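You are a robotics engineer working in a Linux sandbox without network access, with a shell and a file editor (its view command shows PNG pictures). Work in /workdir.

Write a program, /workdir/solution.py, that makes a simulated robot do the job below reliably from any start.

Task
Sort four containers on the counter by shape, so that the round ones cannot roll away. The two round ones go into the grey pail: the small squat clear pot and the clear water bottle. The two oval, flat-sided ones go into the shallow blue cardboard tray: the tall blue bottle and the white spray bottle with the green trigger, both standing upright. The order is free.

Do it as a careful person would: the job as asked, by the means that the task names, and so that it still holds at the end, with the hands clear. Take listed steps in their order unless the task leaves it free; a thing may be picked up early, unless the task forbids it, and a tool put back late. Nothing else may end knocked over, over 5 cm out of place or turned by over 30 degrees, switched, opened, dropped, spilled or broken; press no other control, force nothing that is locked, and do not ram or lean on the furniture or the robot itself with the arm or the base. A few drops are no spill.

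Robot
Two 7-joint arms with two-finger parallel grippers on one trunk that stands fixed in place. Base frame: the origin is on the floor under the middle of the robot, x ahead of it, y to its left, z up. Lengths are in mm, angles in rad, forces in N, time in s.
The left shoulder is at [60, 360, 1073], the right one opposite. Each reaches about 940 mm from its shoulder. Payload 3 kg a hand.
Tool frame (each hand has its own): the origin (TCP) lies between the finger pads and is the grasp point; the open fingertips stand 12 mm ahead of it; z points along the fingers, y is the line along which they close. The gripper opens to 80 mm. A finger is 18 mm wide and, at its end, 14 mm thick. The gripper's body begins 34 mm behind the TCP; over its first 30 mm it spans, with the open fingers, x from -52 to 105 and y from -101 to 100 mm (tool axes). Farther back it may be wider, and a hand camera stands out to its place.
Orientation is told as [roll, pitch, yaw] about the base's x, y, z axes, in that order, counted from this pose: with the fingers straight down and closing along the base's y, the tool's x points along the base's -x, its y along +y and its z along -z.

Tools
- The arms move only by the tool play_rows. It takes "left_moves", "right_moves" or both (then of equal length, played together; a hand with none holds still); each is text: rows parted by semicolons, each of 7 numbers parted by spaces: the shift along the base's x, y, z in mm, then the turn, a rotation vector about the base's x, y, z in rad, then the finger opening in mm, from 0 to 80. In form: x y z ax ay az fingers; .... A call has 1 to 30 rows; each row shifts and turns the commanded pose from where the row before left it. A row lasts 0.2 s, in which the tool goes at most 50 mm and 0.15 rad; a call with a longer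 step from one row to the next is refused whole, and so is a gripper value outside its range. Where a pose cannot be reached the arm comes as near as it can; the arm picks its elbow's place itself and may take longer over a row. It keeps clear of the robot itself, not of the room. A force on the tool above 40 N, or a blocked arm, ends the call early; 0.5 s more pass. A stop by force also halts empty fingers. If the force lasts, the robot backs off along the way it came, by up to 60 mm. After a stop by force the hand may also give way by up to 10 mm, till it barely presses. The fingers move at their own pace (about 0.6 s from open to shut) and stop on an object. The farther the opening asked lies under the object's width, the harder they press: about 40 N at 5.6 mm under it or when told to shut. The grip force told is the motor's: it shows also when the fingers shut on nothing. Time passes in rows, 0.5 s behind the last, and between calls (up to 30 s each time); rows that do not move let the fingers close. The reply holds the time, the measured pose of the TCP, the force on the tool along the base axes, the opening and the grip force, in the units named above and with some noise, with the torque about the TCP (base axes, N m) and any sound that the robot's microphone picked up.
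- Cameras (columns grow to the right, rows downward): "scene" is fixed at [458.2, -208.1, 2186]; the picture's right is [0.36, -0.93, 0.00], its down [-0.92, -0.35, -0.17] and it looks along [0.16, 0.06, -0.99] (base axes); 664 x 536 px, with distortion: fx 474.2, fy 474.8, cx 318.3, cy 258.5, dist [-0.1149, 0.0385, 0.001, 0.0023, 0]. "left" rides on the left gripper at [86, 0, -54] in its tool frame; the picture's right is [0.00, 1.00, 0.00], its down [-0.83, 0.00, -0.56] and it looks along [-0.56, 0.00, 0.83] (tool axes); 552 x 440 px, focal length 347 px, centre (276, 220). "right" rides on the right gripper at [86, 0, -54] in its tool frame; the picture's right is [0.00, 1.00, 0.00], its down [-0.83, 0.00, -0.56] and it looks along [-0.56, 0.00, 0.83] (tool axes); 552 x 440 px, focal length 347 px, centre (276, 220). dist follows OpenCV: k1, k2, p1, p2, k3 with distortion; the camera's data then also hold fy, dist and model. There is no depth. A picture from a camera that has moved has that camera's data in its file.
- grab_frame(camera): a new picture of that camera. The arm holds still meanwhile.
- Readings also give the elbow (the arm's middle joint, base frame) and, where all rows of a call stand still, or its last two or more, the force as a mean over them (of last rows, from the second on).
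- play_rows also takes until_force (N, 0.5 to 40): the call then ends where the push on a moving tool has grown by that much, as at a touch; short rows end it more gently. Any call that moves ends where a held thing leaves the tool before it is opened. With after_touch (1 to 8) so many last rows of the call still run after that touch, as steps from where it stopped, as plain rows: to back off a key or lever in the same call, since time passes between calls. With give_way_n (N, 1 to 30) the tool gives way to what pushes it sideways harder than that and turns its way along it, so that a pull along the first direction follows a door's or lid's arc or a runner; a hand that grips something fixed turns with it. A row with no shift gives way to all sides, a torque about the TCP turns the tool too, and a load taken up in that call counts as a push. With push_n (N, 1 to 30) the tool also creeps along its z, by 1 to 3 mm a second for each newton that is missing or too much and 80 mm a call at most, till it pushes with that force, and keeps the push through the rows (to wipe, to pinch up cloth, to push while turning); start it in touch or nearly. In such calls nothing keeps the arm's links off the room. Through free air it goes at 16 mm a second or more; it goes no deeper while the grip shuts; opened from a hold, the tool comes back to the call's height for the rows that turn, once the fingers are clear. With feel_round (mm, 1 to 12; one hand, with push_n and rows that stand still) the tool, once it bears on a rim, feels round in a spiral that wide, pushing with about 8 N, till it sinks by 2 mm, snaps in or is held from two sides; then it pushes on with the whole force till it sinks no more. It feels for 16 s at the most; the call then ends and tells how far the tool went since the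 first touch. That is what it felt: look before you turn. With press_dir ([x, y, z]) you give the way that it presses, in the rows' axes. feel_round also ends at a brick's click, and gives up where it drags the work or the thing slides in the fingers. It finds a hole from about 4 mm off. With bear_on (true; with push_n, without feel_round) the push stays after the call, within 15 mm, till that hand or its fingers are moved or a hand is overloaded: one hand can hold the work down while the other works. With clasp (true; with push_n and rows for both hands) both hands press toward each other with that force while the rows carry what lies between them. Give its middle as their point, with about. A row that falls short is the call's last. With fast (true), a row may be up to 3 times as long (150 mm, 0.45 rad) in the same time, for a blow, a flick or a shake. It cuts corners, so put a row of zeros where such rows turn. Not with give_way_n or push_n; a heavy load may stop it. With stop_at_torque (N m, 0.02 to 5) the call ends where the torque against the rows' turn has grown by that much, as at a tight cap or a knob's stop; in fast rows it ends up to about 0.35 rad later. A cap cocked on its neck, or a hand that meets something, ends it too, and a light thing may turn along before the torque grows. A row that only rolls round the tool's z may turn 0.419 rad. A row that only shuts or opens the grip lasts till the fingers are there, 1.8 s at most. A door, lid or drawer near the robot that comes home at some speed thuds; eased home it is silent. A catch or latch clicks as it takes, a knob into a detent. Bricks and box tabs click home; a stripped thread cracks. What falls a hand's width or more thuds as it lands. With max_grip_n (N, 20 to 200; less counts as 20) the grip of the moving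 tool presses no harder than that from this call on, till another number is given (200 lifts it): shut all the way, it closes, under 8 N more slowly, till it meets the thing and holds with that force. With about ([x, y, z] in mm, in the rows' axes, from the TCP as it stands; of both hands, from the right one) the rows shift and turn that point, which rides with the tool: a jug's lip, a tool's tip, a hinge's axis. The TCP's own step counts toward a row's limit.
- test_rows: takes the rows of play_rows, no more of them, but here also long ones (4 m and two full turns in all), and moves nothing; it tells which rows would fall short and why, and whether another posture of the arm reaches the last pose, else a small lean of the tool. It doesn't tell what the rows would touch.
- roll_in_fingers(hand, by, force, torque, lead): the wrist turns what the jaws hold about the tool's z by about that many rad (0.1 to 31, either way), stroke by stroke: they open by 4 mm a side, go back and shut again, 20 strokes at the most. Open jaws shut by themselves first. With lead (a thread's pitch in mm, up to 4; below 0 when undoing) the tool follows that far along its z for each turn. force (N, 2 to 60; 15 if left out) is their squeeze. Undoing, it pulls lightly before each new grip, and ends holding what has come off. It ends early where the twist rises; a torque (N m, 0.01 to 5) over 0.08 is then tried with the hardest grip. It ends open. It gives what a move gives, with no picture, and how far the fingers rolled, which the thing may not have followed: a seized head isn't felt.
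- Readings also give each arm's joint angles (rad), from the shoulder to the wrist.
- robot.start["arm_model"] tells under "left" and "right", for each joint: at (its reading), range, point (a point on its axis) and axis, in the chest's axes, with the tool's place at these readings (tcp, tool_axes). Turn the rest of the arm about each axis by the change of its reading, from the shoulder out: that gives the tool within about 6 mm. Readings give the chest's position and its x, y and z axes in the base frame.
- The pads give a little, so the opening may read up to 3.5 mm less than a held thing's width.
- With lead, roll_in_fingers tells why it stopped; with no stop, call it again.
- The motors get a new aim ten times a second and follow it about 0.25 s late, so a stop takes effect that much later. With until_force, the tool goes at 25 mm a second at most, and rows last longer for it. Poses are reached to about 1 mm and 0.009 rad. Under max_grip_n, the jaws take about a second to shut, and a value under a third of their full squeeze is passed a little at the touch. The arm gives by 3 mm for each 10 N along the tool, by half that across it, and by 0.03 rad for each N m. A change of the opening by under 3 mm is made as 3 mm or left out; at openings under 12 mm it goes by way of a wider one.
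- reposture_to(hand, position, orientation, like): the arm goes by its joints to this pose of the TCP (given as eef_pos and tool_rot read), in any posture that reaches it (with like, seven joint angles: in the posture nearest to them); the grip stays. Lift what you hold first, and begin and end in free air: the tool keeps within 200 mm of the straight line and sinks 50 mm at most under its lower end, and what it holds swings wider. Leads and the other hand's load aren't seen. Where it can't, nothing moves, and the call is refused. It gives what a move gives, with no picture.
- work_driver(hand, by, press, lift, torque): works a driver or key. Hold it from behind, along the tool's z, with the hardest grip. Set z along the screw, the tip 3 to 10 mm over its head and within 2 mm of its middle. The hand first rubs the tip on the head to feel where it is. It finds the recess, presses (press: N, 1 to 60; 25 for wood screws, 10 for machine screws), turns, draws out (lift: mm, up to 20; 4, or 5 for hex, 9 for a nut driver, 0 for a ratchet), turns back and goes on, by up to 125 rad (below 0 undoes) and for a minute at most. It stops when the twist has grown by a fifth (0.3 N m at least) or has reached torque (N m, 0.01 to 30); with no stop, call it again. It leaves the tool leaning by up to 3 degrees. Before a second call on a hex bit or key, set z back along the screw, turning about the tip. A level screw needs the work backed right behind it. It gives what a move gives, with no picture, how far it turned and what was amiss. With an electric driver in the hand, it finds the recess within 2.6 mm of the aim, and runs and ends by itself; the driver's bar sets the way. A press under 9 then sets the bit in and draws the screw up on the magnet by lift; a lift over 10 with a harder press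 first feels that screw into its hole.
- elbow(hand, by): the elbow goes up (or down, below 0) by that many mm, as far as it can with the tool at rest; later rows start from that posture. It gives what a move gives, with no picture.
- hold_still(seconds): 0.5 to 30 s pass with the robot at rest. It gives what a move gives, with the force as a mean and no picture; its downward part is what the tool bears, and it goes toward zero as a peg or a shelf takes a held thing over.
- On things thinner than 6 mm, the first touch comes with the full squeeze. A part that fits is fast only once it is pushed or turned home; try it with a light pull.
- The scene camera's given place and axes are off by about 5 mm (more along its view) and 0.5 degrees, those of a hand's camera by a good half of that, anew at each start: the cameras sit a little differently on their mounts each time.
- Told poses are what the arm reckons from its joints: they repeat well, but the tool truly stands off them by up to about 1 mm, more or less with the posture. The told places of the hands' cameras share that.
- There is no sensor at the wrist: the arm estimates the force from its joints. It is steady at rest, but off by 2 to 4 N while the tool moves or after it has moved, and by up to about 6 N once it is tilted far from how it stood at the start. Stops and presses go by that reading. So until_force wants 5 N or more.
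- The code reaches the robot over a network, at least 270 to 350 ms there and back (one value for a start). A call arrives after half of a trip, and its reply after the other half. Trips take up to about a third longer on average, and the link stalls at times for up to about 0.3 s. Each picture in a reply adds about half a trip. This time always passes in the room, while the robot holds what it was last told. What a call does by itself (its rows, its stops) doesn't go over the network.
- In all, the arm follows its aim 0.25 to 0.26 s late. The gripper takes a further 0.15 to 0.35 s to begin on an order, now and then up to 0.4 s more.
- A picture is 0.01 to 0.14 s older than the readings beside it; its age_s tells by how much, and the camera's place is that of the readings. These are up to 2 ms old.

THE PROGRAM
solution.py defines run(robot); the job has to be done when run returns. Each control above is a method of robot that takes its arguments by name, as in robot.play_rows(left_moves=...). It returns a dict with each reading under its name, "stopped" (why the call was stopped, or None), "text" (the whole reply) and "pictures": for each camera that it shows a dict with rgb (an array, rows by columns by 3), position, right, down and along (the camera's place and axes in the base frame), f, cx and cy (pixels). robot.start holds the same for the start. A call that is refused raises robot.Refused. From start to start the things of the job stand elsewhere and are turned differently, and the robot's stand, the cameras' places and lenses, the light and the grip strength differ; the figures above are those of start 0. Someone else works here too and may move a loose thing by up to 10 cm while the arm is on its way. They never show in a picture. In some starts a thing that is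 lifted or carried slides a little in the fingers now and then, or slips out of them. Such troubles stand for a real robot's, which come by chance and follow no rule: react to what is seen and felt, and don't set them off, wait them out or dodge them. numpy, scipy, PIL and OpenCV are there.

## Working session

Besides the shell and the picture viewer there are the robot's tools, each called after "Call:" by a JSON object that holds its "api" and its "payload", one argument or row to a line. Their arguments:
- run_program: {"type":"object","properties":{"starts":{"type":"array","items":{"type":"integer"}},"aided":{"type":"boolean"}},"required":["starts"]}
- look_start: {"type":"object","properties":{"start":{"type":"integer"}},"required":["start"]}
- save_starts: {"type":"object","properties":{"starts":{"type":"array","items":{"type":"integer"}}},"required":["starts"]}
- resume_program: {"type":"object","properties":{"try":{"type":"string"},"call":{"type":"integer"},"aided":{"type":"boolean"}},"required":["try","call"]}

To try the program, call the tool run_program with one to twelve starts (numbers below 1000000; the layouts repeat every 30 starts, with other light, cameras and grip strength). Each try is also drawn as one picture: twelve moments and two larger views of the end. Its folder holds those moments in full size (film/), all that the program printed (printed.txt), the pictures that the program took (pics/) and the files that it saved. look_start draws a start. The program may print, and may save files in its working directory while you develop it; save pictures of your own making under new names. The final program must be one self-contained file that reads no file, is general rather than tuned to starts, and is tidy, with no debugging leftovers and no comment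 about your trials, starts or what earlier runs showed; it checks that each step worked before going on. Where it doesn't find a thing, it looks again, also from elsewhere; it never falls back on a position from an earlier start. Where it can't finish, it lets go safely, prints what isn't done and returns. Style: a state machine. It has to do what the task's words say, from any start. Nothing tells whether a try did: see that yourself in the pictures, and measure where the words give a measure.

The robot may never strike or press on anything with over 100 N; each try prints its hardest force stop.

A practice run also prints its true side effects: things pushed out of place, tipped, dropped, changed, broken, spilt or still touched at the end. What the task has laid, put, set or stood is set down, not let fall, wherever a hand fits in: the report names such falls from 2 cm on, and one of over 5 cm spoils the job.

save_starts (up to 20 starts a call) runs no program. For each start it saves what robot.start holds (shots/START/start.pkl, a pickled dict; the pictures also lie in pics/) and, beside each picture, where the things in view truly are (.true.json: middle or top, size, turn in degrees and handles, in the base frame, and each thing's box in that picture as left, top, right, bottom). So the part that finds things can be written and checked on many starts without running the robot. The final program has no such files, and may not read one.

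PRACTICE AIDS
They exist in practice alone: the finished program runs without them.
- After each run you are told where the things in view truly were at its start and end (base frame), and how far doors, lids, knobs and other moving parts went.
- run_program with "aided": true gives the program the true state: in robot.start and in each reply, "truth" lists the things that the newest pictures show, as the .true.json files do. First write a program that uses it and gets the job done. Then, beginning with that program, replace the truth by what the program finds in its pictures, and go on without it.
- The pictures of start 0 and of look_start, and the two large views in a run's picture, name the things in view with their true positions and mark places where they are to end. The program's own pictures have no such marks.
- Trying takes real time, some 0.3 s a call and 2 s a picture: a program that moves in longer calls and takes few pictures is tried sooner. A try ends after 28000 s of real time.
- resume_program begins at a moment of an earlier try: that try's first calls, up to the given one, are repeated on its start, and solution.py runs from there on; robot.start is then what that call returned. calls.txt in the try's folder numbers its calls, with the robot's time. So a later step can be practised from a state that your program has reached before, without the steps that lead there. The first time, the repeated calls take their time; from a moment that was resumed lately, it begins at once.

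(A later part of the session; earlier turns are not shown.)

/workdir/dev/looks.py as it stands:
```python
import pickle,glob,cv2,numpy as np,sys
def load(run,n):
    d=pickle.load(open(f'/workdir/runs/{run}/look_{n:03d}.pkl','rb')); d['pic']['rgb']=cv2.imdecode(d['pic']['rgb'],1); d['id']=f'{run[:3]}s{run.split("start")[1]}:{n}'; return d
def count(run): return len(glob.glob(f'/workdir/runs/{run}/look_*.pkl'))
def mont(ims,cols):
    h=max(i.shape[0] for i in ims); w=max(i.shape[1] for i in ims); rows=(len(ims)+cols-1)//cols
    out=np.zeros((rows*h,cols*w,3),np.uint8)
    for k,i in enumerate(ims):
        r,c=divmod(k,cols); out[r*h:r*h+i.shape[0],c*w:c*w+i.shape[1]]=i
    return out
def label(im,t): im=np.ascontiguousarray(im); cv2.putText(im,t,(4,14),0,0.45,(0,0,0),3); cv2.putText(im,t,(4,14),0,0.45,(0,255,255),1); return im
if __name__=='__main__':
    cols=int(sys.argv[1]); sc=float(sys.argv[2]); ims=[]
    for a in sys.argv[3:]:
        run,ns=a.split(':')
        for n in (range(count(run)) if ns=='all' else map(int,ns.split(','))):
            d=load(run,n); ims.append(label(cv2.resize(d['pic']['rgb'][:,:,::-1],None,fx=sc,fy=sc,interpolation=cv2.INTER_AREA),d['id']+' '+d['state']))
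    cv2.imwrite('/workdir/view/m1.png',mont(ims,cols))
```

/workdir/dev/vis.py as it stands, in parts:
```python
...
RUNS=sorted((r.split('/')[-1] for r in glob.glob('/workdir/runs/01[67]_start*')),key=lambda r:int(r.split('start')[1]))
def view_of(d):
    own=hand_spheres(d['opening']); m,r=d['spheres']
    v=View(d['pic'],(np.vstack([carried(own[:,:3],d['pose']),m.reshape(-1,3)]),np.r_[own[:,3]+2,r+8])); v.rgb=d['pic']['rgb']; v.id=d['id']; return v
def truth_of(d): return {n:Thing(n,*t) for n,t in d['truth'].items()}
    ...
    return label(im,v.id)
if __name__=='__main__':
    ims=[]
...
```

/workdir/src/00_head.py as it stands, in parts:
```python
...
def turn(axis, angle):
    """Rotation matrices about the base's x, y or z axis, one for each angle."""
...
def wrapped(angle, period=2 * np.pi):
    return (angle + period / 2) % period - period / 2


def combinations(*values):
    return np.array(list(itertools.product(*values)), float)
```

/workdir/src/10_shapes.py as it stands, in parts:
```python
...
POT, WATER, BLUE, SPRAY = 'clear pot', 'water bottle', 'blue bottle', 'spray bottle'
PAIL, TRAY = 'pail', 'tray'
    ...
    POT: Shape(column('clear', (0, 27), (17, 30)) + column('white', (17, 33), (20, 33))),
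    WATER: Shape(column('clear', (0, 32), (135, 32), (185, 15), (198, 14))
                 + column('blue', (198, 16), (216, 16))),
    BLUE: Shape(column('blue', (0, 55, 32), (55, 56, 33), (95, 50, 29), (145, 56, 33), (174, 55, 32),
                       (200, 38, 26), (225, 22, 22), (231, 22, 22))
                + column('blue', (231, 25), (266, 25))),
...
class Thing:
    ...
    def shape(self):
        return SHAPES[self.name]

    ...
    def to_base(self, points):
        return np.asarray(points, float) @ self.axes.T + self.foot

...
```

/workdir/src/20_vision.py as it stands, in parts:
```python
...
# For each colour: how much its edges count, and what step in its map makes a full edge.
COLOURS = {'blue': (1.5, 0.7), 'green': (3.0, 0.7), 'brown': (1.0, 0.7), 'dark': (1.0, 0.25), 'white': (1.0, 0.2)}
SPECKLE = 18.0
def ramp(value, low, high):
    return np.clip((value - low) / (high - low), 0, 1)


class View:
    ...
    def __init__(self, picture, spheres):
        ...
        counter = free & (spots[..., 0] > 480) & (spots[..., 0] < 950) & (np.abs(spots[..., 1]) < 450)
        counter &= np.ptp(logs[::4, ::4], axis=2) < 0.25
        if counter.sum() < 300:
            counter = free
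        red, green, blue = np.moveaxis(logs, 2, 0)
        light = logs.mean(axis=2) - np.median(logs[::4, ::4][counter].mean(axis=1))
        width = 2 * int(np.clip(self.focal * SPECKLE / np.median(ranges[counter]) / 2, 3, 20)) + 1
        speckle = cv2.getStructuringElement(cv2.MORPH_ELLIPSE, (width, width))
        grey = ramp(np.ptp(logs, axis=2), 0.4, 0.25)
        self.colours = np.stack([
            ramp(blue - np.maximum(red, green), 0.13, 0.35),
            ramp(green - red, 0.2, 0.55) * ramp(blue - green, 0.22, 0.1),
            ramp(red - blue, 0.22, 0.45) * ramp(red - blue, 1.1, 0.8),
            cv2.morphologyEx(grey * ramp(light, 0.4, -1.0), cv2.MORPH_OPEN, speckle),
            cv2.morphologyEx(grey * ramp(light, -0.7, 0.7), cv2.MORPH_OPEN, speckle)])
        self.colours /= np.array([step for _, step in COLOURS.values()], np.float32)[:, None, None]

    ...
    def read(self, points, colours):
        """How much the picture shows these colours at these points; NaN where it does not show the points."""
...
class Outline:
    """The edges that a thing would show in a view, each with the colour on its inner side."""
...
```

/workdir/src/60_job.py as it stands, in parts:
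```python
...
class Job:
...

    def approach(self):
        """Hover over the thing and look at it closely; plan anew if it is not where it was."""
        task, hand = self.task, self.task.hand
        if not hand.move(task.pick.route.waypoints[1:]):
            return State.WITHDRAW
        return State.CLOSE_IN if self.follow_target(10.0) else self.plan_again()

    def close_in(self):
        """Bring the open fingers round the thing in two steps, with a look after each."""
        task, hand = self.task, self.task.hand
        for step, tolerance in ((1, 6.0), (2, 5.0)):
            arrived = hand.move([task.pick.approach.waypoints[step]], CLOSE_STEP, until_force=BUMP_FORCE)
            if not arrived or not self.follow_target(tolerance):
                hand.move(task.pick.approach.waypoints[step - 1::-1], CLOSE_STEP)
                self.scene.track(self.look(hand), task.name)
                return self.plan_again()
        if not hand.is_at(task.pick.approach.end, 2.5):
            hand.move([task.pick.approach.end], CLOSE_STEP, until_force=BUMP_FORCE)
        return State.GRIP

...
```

View /workdir/view/m1.png

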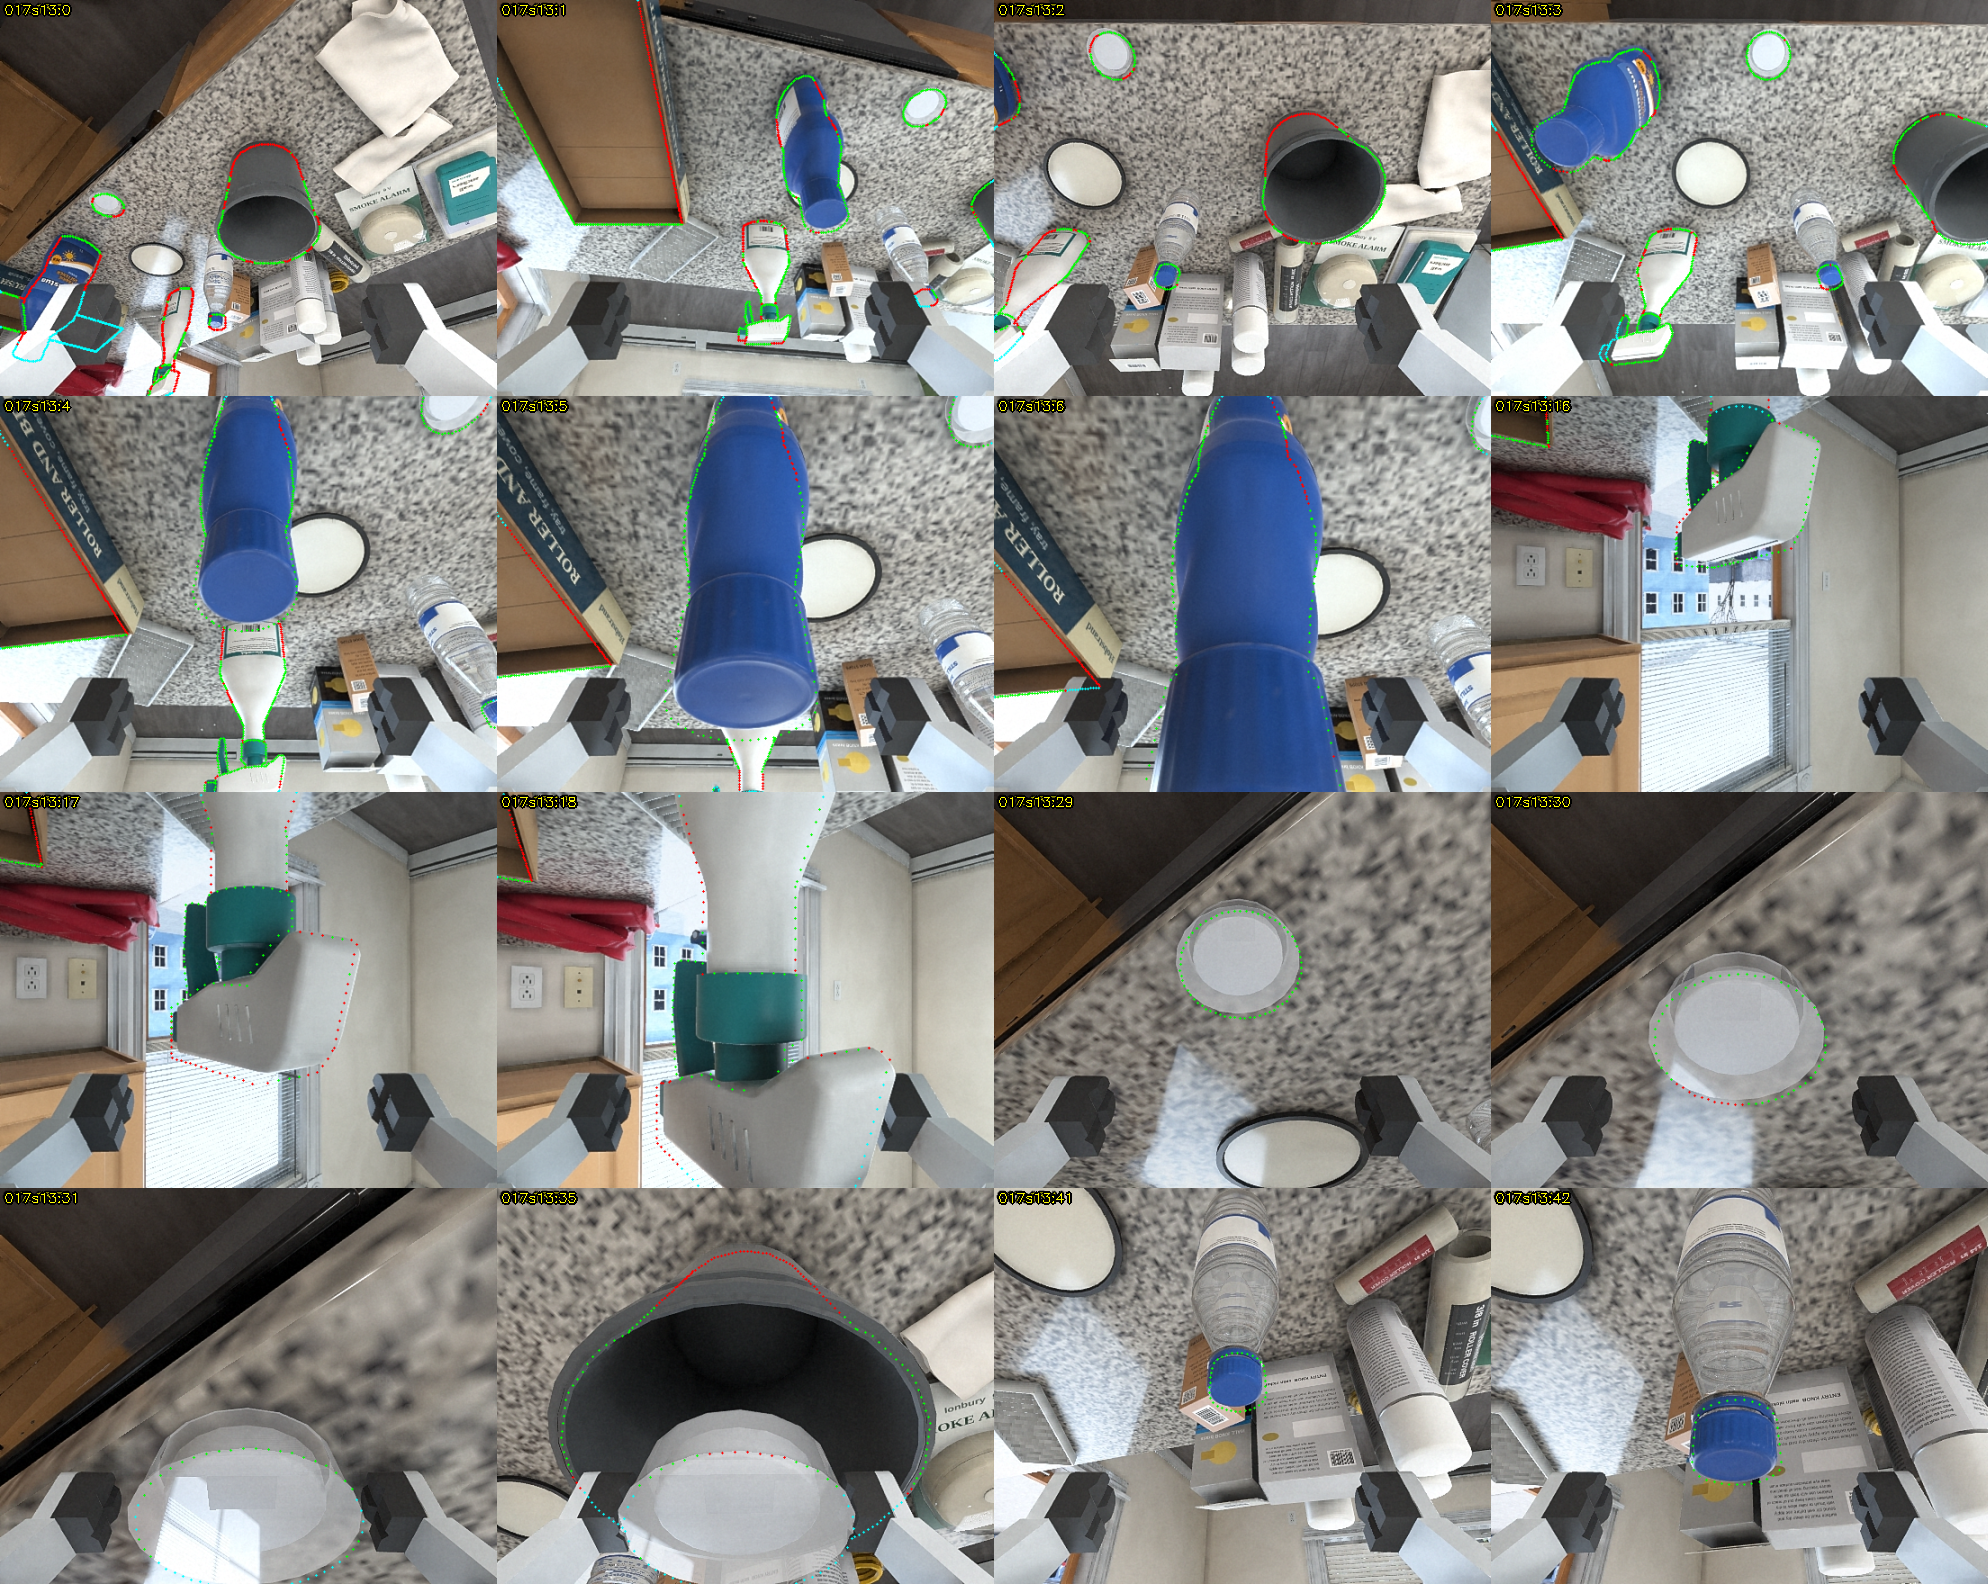

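```bash
cd /workdir && python3 - <<'EOF'
s=open('src/20_vision.py').read()
s=s.replace("""        grey = ramp(np.ptp(logs, axis=2), 0.4, 0.25)
""","""        darkest, brightest = (cv2.morphologyEx(light, how, speckle) for how in (cv2.MORPH_OPEN, cv2.MORPH_CLOSE))
        smooth = ramp(brightest - darkest, 0.4, 0.05)
        grey = ramp(np.ptp(logs, axis=2), 0.4, 0.25)
""")
s=s.replace("""            cv2.morphologyEx(grey * ramp(light, 0.4, -1.0), cv2.MORPH_OPEN, speckle),
            cv2.morphologyEx(grey * ramp(light, -0.7, 0.7), cv2.MORPH_OPEN, speckle)])
""","""            grey * ramp(brightest - 0.35 * smooth, 0.3, -0.9),
            grey * ramp(darkest + 0.25 * smooth, -0.6, 0.8)])
""")
s=s.replace("'dark': (1.0, 0.25), 'white': (1.0, 0.2)","'dark': (1.0, 0.35), 'white': (1.0, 0.3)")
s+='''

# ---------------------------------------------------------------- fitting

@dataclass(frozen=True)
class Fit:
    """A thing fitted to views: how much of its outline they show (in pixels) and the share that matches."""
    thing: Thing
    shown: float
    match: float
    score: float


def turns(thing):
    return thing.name in (BLUE, SPRAY, TRAY) or not thing.upright


def refine(thing, views, others, reach=12.0, heights=(-6.0, 6.0), stiffness=4.0):
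    """Shift and turn a thing till its outline lies best on the edges in the views."""
    start, lever = thing, 150.0 if thing.name == TRAY else 35.0
    for span in (reach, 6.0, 2.5):
        steps = np.linspace(-span, span, 9)
        rises = np.linspace(*heights, 1 + int(np.ptp(heights) / 3)) if span == reach else steps[::2]
        moves = combinations(steps, steps, rises, steps[1::2] if False else steps * turns(thing))
        moves = np.unique(moves, axis=0)
        offsets = np.arange(-60, 61) * max(span, np.abs(rises).max()) / 40
        gain, total = np.zeros(len(moves)), 1e-6
        for view in views:
            outline = Outline(thing, view, 4.0, others)
            profiles = outline.profiles(offsets, (max(span / 4, 1.5), max(span / 2, 4.0)))
            weights = outline.weights * view.focal / np.linalg.norm(outline.points - view.position, axis=1)
            use = np.isfinite(profiles[60])
            turning = np.cross(outline.points - thing.foot, outline.normals)[:, 2] / lever
            index = np.rint(moves @ np.c_[outline.normals, turning][use].T / (offsets[1] - offsets[0])).astype(int)
            profiles = np.maximum(np.nan_to_num(profiles[:, use], nan=0.3), -0.2)
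            gain += np.take_along_axis(profiles, np.clip(index + 60, 0, 120), axis=0) @ weights[use]
            total += weights[use].sum()
        away = (thing.foot - start.foot + moves[:, :3]) / (25.0, 25.0, stiffness)
        best = moves[np.argmax(gain / total - 0.02 * (away ** 2).sum(axis=1) - 1e-4 * np.abs(moves[:, 3]))]
        thing = replace(thing, foot=thing.foot + best[:3], yaw=thing.yaw + best[3] / lever)
    return rated(thing, views, others)


def rated(thing, views, others):
    shown = matched = score = 0.0
    for view in views:
        outline = Outline(thing, view, 4.0, others)
        edges = outline.profiles(np.arange(-2.0, 2.1), (4.0,)).max(axis=0)
        use = np.isfinite(edges)
        edges = np.maximum(edges[use], 0)
        weights = (outline.weights * view.focal / np.linalg.norm(outline.points - view.position, axis=1))[use]
        shown, matched = shown + weights.sum(), matched + weights @ edges
        score += outline.weights[use] @ (edges - 0.35)
    return Fit(thing, shown, matched / max(shown, 1), score)
'''
open('src/20_vision.py','w').write(s)
EOF
cat > dev/t_refine.py <<'EOF'
exec(open('/workdir/dev/vis.py').read().split('if __name__')[0])
import collections
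np.set_printoptions(precision=1,suppress=True,linewidth=200)
rng=np.random.default_rng(0); R=collections.defaultdict(list)
for run in RUNS:
    for n in range(count(run)):
        d=load(run,n); T=truth_of(d)
        if d['state'] not in('approach','close_in'): continue
        v=view_of(d); nm=d['name']; t=T[nm]
        t0=replace(t,foot=t.foot+np.r_[rng.normal(0,3,2),0],yaw=t.yaw+rng.normal(0,.08)); c=time.time()
        f=refine(t0,[v],[x for k,x in T.items() if k!=nm]); c=time.time()-c
        e=(f.thing.foot-t.foot)@turn('z',d['pose'][3]); dist=np.linalg.norm(t.to_base((0,0,t.shape.height))-d['pose'][:3])
        R[nm].append(f"{d['id']:10s} {d['side'][0]} d{dist:3.0f} p{np.degrees(d['pose'][4]):3.0f} e{e} y{np.degrees(wrapped(f.thing.yaw-t.yaw))*turns(t):3.0f} s{f.shown:4.0f} m{f.match:.2f}")
for k,v in R.items():
    print(k)
    for i in range(0,len(v),3): print(' | '.join(x if j==0 else x[12:] for j,x in enumerate(v[i:i+3])))
print(c)
EOF
sed -i 's/(200, 38, 26), (225, 22, 22), (231, 22, 22))/(200, 38, 26), (223, 22, 22), (229, 22, 22))/; s/column(.blue., (231, 25), (266, 25))/column('"'blue'"', (229, 25), (263, 25))/; s/(185, 15), (198, 14))/(183, 15), (195, 14))/; s/(198, 16), (216, 16)/(195, 16), (213, 16)/' src/10_shapes.py && python3 dev/t_refine.py
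```

```text
blue bottle
016s2:4    r d 73 p  8 e[-5.6 -4.4  1.8] y -2 s1184 m0.87 |  d 13 p  8 e[-5.8 -4.1  1.2] y -1 s1650 m0.87 |  d 22 p  8 e[-6.1 -4.2 -1.8] y -1 s1603 m0.83
016s4:4    r d 72 p  8 e[-0.2 -4.   1.8] y  7 s1158 m0.94 |  d 14 p  8 e[-0.4 -4.4  0. ] y  8 s1625 m0.88 |  d 22 p  8 e[-0.2 -4.3 -1.2] y  8 s1625 m0.91
016s6:8    r d 83 p 25 e[ 4.5 -3.8  1.8] y -5 s 958 m1.00 |  d 23 p 25 e[ 0.9 -3.7  4.2] y -1 s1442 m0.95 |  d 13 p 25 e[-2.5 -3.6 -1.2] y -4 s1490 m0.95
016s6:15   r d 83 p 25 e[ 4.1 -3.1  1.8] y -4 s 944 m1.00 |  d 23 p 25 e[ 3.4 -3.1  4.2] y  5 s1465 m0.87 |  d 13 p 25 e[-4.1 -2.7 -1.2] y -2 s1433 m0.95
016s10:4   r d 73 p  8 e[ 1.7  0.4 -6. ] y -5 s1116 m0.87 |  d 14 p  8 e[ 0.7 -0.  -4.8] y -3 s1556 m0.84 |  d 23 p  8 e[ 1.3  0.4 -7.8] y -5 s1681 m0.81
017s11:4   r d 74 p 16 e[-0.5 -0.8 -1.8] y  2 s1065 m0.98 |  d 14 p 16 e[ 1.4  0.  -1.2] y -9 s1491 m0.84 |  d 22 p 16 e[ 0.3 -0.8 -6. ] y -2 s1490 m0.88
017s12:4   r d 72 p  0 e[-4.4 -1.8  3.5] y  2 s1221 m0.84 |  d 14 p -0 e[-4.  -1.7  3. ] y  3 s1637 m0.86 |  d 22 p  0 e[-6.9 -2.2  1.2] y -1 s1543 m0.87
017s13:4   r d 73 p  8 e[-6.6  2.   1.8] y -1 s1155 m0.98 |  d 14 p  8 e[-2.4  1.7 -1.2] y -8 s1717 m0.94 |  d 22 p  8 e[-6.9  1.9 -1.8] y -1 s1737 m0.96
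017s14:4   r d 83 p 25 e[ 4.9  1.3 -1.2] y  4 s 933 m1.00 |  d 23 p 25 e[4.  0.9 0. ] y  2 s1355 m0.91 |  d 13 p 25 e[ 2.7  0.5 -0.5] y  2 s1517 m0.87
017s14:9   r d 83 p 25 e[ 4.2  1.3 -1.2] y  4 s 923 m1.00 |  d 23 p 25 e[3.5 0.9 0. ] y  3 s1357 m0.90 |  d 12 p 25 e[ 4.2  1.3 -0.5] y  4 s1429 m0.91
017s15:4   r d 73 p  8 e[2.7 2.2 1.8] y  4 s1192 m0.94 |  d 14 p  8 e[1.6 2.1 3. ] y  3 s1686 m0.94 |  d 22 p  8 e[ 3.5  1.1 -1.2] y  6 s1584 m0.92
017s16:16  r d 74 p -0 e[-5.6 -2.7  4.2] y  5 s1237 m0.83 |  d 12 p  0 e[-4.  -2.1  4.8] y  0 s1672 m0.85 |  d 23 p -0 e[-6.4 -2.6  1.8] y  5 s1590 m0.83
017s17:4   r d 74 p  8 e[-1.9  0.8 -1.8] y -1 s1174 m0.87 |  d 13 p  8 e[-1.8  0.  -1.2] y  3 s1674 m0.86 |  d 22 p  8 e[ 0.8  1.1 -6. ] y  5 s1587 m0.81
017s18:6   r d 74 p  8 e[-2.2  2.  -1.8] y  6 s1152 m0.90 |  d 13 p  8 e[-1.4  2.5 -1.2] y  6 s1598 m0.90 |  d 22 p  8 e[-1.6  1.9 -4.2] y  7 s1608 m0.86
017s19:16  r d 73 p -0 e[-3.3  0.7  0. ] y  6 s1186 m0.96 |  d 13 p  0 e[-3.2  1.   1.2] y  4 s1684 m0.95 |  d 22 p -0 e[-2.6  1.7  0. ] y  5 s1699 m0.93
spray bottle
016s2:16   r d 79 p 45 e[ 0.1 -3.3 -1.8] y  2 s 718 m0.49 |  d 21 p 45 e[-4.9 -3.7  3. ] y-38 s2020 m0.39 |  d 18 p 45 e[-1.5 -3.5  1.2] y-24 s1743 m0.62
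016s4:16   r d 74 p 35 e[ 2.7 -2.9  1.8] y  3 s 813 m0.60 |  d 16 p 35 e[ 1.3 -3.7  3. ] y  1 s1129 m0.69 |  d 25 p 35 e[ 6.2 -3.8  1.8] y-15 s1699 m0.68
016s4:21   r d 73 p 35 e[ 3.  -3.1  1.8] y  3 s 823 m0.61 |  d 16 p 35 e[-1.8 -4.   4.2] y  2 s1313 m0.61 |  d 25 p 35 e[ 2.1 -3.8  3. ] y 15 s1620 m0.69
016s6:27   r d 80 p 16 e[ 4.7 -3.4  0. ] y -0 s1139 m0.92 |  d 12 p 16 e[ 5.3 -2.9  0. ] y  1 s1178 m0.83 |  d 23 p 16 e[ 5.3 -3.1  2.5] y 10 s1522 m0.71
016s10:16  r d103 p 55 e[12.5  0.3 -3. ] y  1 s1333 m0.90 |  d 46 p 55 e[ 9.5  0.3 -1.2] y  0 s2328 m0.89 |  d 27 p 55 e[9.4 0.6 1.2] y  1 s2648 m0.84
017s11:16  r d 84 p  0 e[-0.5  0.3 -1.8] y  0 s1064 m0.80 |  d 10 p -0 e[-5.9  0.5  0. ] y -2 s1093 m0.91 |  d 24 p -0 e[ 0.  -0.9 -1.8] y -2 s 966 m0.90
017s12:16  r d 84 p 16 e[-0.  -1.9 -1.8] y -0 s1350 m0.91 |  d 12 p 16 e[-1.3 -4.4  1.8] y -2 s2077 m0.84 |  d 25 p 16 e[-1.7 -1.9  3. ] y  0 s2497 m0.88
017s12:21  r d 79 p 16 e[ 0.1 -2.4 -1.8] y -1 s1369 m0.89 |  d 12 p 16 e[-1.1 -3.8  1.8] y -1 s2029 m0.80 |  d 24 p 16 e[-2.9 -2.6  4.2] y -0 s2499 m0.91
017s13:16  r d 81 p 55 e[ 3.7  1.3 -3. ] y -2 s1059 m0.81 |  d 23 p 55 e[0.6 1.5 0. ] y -1 s2018 m0.65 |  d 18 p 55 e[13.5  0.4 -1.2] y -4 s2255 m0.66
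017s14:21  r d 81 p -0 e[ 2.6  1.3 -0.5] y -1 s1139 m0.84 |  d 11 p -0 e[ 3.6  0.8 -3. ] y -1 s1516 m0.83 |  d 24 p -0 e[ 3.8 -0.2 -1.2] y -1 s2082 m0.84
017s15:16  r d101 p 45 e[3.1 2.  4.2] y -0 s1235 m0.87 |  d 45 p 45 e[4.9 1.6 4.8] y -0 s2340 m0.82 |  d 27 p 45 e[-0.5  2.1  7.2] y  0 s2572 m0.83
017s15:23  r d 91 p 45 e[5.6 1.5 3. ] y  1 s1161 m0.88 |  d 34 p 45 e[1.7 1.  4.8] y -0 s2609 m0.78 |  d 16 p 45 e[1.1 0.6 7.2] y -0 s2688 m0.82
017s16:4   r d 73 p 16 e[-3.8 -1.6  1.8] y  1 s1150 m0.85 |  d 12 p 16 e[-3.2 -1.9  1.2] y  1 s1932 m0.83 |  d 24 p 16 e[-5.6 -1.   6. ] y  1 s2544 m0.87
017s17:17  r d 71 p  0 e[2.2 0.2 1.2] y  1 s1036 m0.75 |  d 11 p -0 e[ 1.2  0.2 -2.5] y  0 s1537 m0.69 |  d 25 p -0 e[ 0.4 -2.3 -1.8] y -2 s2066 m0.83
017s18:18  r d 85 p 65 e[12.8  3.9 -3. ] y -3 s1277 m0.64 |  d 24 p 65 e[-2.2  0.2  0. ] y  6 s1660 m0.63 |  d 18 p 65 e[6.8 3.6 0. ] y -0 s2096 m0.57
017s19:4   r d 72 p 25 e[-0.1  1.4 -3. ] y  1 s 783 m0.63 |  d 14 p 25 e[ 4.9  1.1 -3. ] y  1 s 896 m0.55 |  d 25 p 25 e[-5.2  1.3  3. ] y  9 s1615 m0.51
clear pot
016s2:28   l d 92 p 25 e[ 3.5 -2.6  0. ] y -0 s 368 m0.96 |  d 32 p 25 e[ 2.4 -2.5  0. ] y  0 s 451 m0.84 |  d  4 p 25 e[-8.4 -3.8  0. ] y -0 s 453 m0.69
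016s4:33   l d 92 p  0 e[ 3.7 -0.9  1.8] y -0 s 392 m0.97 |  d 95 p -0 e[-6.2 -2.5 -1.2] y  0 s 184 m0.70 |  d129 p  0 e[ 3.4 -1.   1.8] y  0 s 325 m0.97
016s4:36   l d 91 p -0 e[ 3.1 -1.1  2.5] y  0 s 397 m0.96 |  d 32 p -0 e[ 4.1 -0.5  1.2] y  0 s 495 m0.85 |  d  3 p -0 e[ 4.7 -0.5  2.5] y  0 s 300 m0.79
016s6:40   l d 93 p  0 e[-3.7 -0.3  4.8] y  0 s 407 m0.89 |  d 33 p  0 e[-2.7  0.1  3. ] y  0 s 529 m0.74 |  d  4 p -0 e[-7.6 -0.4  4.2] y -0 s 351 m0.92
016s10:29  r d 93 p-45 e[-2.3  0.3 -3. ] y -0 s 378 m0.78 |  d 33 p-45 e[-3.3  0.5 -4.2] y -0 s 533 m0.94 |  d  2 p-45 e[-3.6  0.9 -6. ] y -0 s 416 m1.00
017s11:29  l d 93 p -0 e[-1.1 -1.2 -1.2] y -0 s 390 m0.94 |  d 33 p -0 e[-0.8 -1.5 -1.8] y -0 s 506 m0.98 |  d  3 p -0 e[ 0.7 -1.3 -1.8] y -0 s 368 m0.89
017s12:34  l d 91 p-16 e[2.7 0.7 3. ] y -0 s 404 m0.95 |  d 32 p-16 e[3.3 1.  1.2] y -0 s 529 m1.00 |  d  4 p-16 e[4.8 1.1 0. ] y  0 s 326 m0.98
017s13:29  l d 92 p  0 e[-4.3 -1.5  1.2] y -0 s 400 m0.97 |  d 32 p -0 e[-3.4 -1.7  1.2] y -0 s 523 m0.84 |  d  3 p -0 e[-0.7 -1.4  0. ] y -0 s 327 m0.87
017s14:34  l d 92 p -0 e[ 0.4 -0.4  3. ] y -0 s 399 m0.99 |  d 33 p -0 e[ 1.9 -0.7  1.2] y  0 s 510 m1.00 |  d  3 p -0 e[ 4.3 -0.7  1.2] y  0 s 295 m0.86
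017s15:36  l d 91 p -0 e[ 1.4 -3.  -3. ] y  0 s 385 m0.97 |  d 33 p  0 e[ 1.9 -3.  -3. ] y -0 s 495 m0.99 |  d  3 p  0 e[-0.2 -2.6 -3. ] y -0 s 392 m0.96
017s16:28  l d 91 p  0 e[-1.1  0.5  4.2] y  0 s 404 m0.96 |  d 33 p -0 e[-1.1  0.1  4.2] y  0 s 528 m0.98 |  d  3 p -0 e[ 1.8 -0.2  3. ] y -0 s 322 m0.80
017s17:29  l d 91 p  0 e[1.2 0.3 1.8] y -0 s 398 m0.88 |  d 32 p  0 e[1.  0.5 1.2] y  0 s 512 m0.78 |  d  3 p -0 e[-1.8  0.6  1.8] y  0 s 337 m0.94
017s18:31  l d 91 p  0 e[-5.7  0.5  4.2] y -0 s 411 m0.92 |  d 31 p -0 e[-4.4  0.9  4.2] y  0 s 545 m0.97 |  d  3 p -0 e[-1.7  1.6  3. ] y -0 s 330 m0.72
017s19:28  l d 94 p -0 e[ 0.1  0.  -3. ] y -0 s 360 m0.97 |  d 31 p -0 e[ 1.8  0.1 -4.2] y -0 s 498 m0.99 |  d  2 p  0 e[-9.8 -0.6  0. ] y -0 s 458 m1.00
water bottle
016s2:40   l d 85 p -0 e[ 3.6 -3.  -4.2] y  0 s 329 m1.00 |  d 24 p -0 e[ 4.8 -2.5 -3. ] y -0 s 451 m1.00 |  d 10 p  0 e[ 4.1 -2.9 -1.2] y  0 s 381 m0.95
016s4:48   l d 86 p 25 e[ 7.4 -0.4  1.2] y -0 s 346 m1.00 |  d 25 p 25 e[ 4.7 -0.2  4.2] y  0 s 447 m0.95 |  d 11 p 25 e[13.9  0.1  3. ] y  0 s 306 m0.94
016s6:52   l d 87 p 35 e[ 0.2 -0.1  0. ] y -0 s 345 m1.00 |  d 26 p 35 e[3.8 0.5 0. ] y  0 s 446 m0.95 |  d 10 p 35 e[8. 1. 3.] y -0 s 326 m1.00
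016s10:42  l d 86 p 45 e[10.3 -0.8 -1.2] y  0 s 334 m0.96 |  d 27 p 45 e[15.8 -0.3  0. ] y -0 s 401 m0.92 |  d 11 p 45 e[-1.  -3.5  6. ] y  0 s 348 m0.59
017s11:42  l d 89 p 25 e[ 3.8 -2.  -1.8] y -0 s 319 m1.00 |  d 26 p 25 e[ 3.7 -1.7  0. ] y  0 s 437 m1.00 |  d 10 p 25 e[ 8.2 -1.2  0. ] y  0 s 455 m0.96
017s12:45  l d 85 p  0 e[ 5.3  0.  -1.8] y  0 s 333 m1.00 |  d 25 p -0 e[5.9 0.3 0. ] y -0 s 457 m1.00 |  d 10 p -0 e[ 6.7 -0.2  0. ] y -0 s 366 m1.00
017s13:41  l d 93 p 16 e[ 0.1 -1.7 -1.2] y -0 s 315 m1.00 |  d 26 p 16 e[-0.1 -1.   1.2] y -0 s 465 m1.00 |  d 11 p 16 e[ 2.9 -0.1  0. ] y -0 s 353 m0.97
017s14:46  l d 88 p  8 e[ 6.1 -0.2 -2.5] y  0 s 315 m1.00 |  d 25 p  8 e[ 4.2 -0.4  1.8] y -0 s 450 m1.00 |  d  9 p  8 e[ 5.  -0.4  1.8] y  0 s 371 m0.92
017s15:49  l d 88 p -0 e[ 4.7 -3.3 -6. ] y -0 s 304 m1.00 |  d 26 p -0 e[ 4.5 -2.7 -4.8] y -0 s 443 m1.00 |  d 10 p  0 e[ 5.5 -2.7 -4.2] y  0 s 371 m1.00
017s16:41  l d 86 p-45 e[-0.5  0.3 -1.2] y  0 s 301 m1.00 |  d 27 p-45 e[1.1 0.4 0. ] y  0 s 429 m1.00 |  d 10 p-45 e[1.1 0.6 1.2] y -0 s 358 m1.00
017s17:41  l d 86 p 35 e[ 8. -0.  0.] y  0 s 338 m0.98 |  d 26 p 35 e[12.8  0.5  0. ] y -0 s 419 m0.96 |  d 11 p 35 e[16.6  1.1  4.2] y -0 s 304 m0.88
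017s18:43  l d 85 p 16 e[-2.4  0.3  0. ] y  0 s 353 m1.00 |  d 25 p 16 e[-3.  0.  3.] y -0 s 482 m1.00 |  d 10 p 16 e[1.9 1.4 1.8] y -0 s 386 m0.97
017s19:41  l d 86 p 35 e[ 8.5 -0.2 -4.2] y -0 s 331 m1.00 |  d 26 p 35 e[14.2  0.8 -4.8] y -0 s 411 m0.99 |  d 10 p 35 e[14.7  0.8 -1.2] y -0 s 447 m1.00
0.035808563232421875
```

```bash
cd /workdir && cat > dev/t_pad.py <<'EOF'
exec(open('/workdir/dev/vis.py').read().split('if __name__')[0])
ims=[]
for run in RUNS[:6]:
    acc=[]
    for n in range(count(run)):
        d=load(run,n)
        if d['side']=='right' and d['opening']>79: acc.append(d['pic']['rgb']); op=d['opening']
    m=np.median(acc,axis=0).astype(np.uint8)[:,:,::-1]
    im=cv2.resize(m[300:440,40:180],None,fx=4.5,fy=4.5,interpolation=cv2.INTER_CUBIC)
    im=(255*(im/255.)**0.7).astype(np.uint8)
    for k in range(0,140,10):
        cv2.line(im,(int((k+.5)*4.5),0),(int((k+.5)*4.5),8),(0,255,255)); cv2.putText(im,str(40+k),(int(k*4.5),20),0,0.35,(0,255,255))
        cv2.line(im,(0,int((k+.5)*4.5)),(8,int((k+.5)*4.5)),(0,255,255)); cv2.putText(im,str(300+k),(10,int(k*4.5)+5),0,0.35,(0,255,255))
    ims.append(im); print(run,op,len(acc))
cv2.imwrite('/workdir/view/m1.png',mont(ims,3))
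EOF
python3 dev/t_pad.py
```

```text
016_start2 80.0 16
016_start4 79.8 20
016_start6 80.1 23
016_start10 79.6 19
017_start11 80.1 16
017_start12 79.5 20
```

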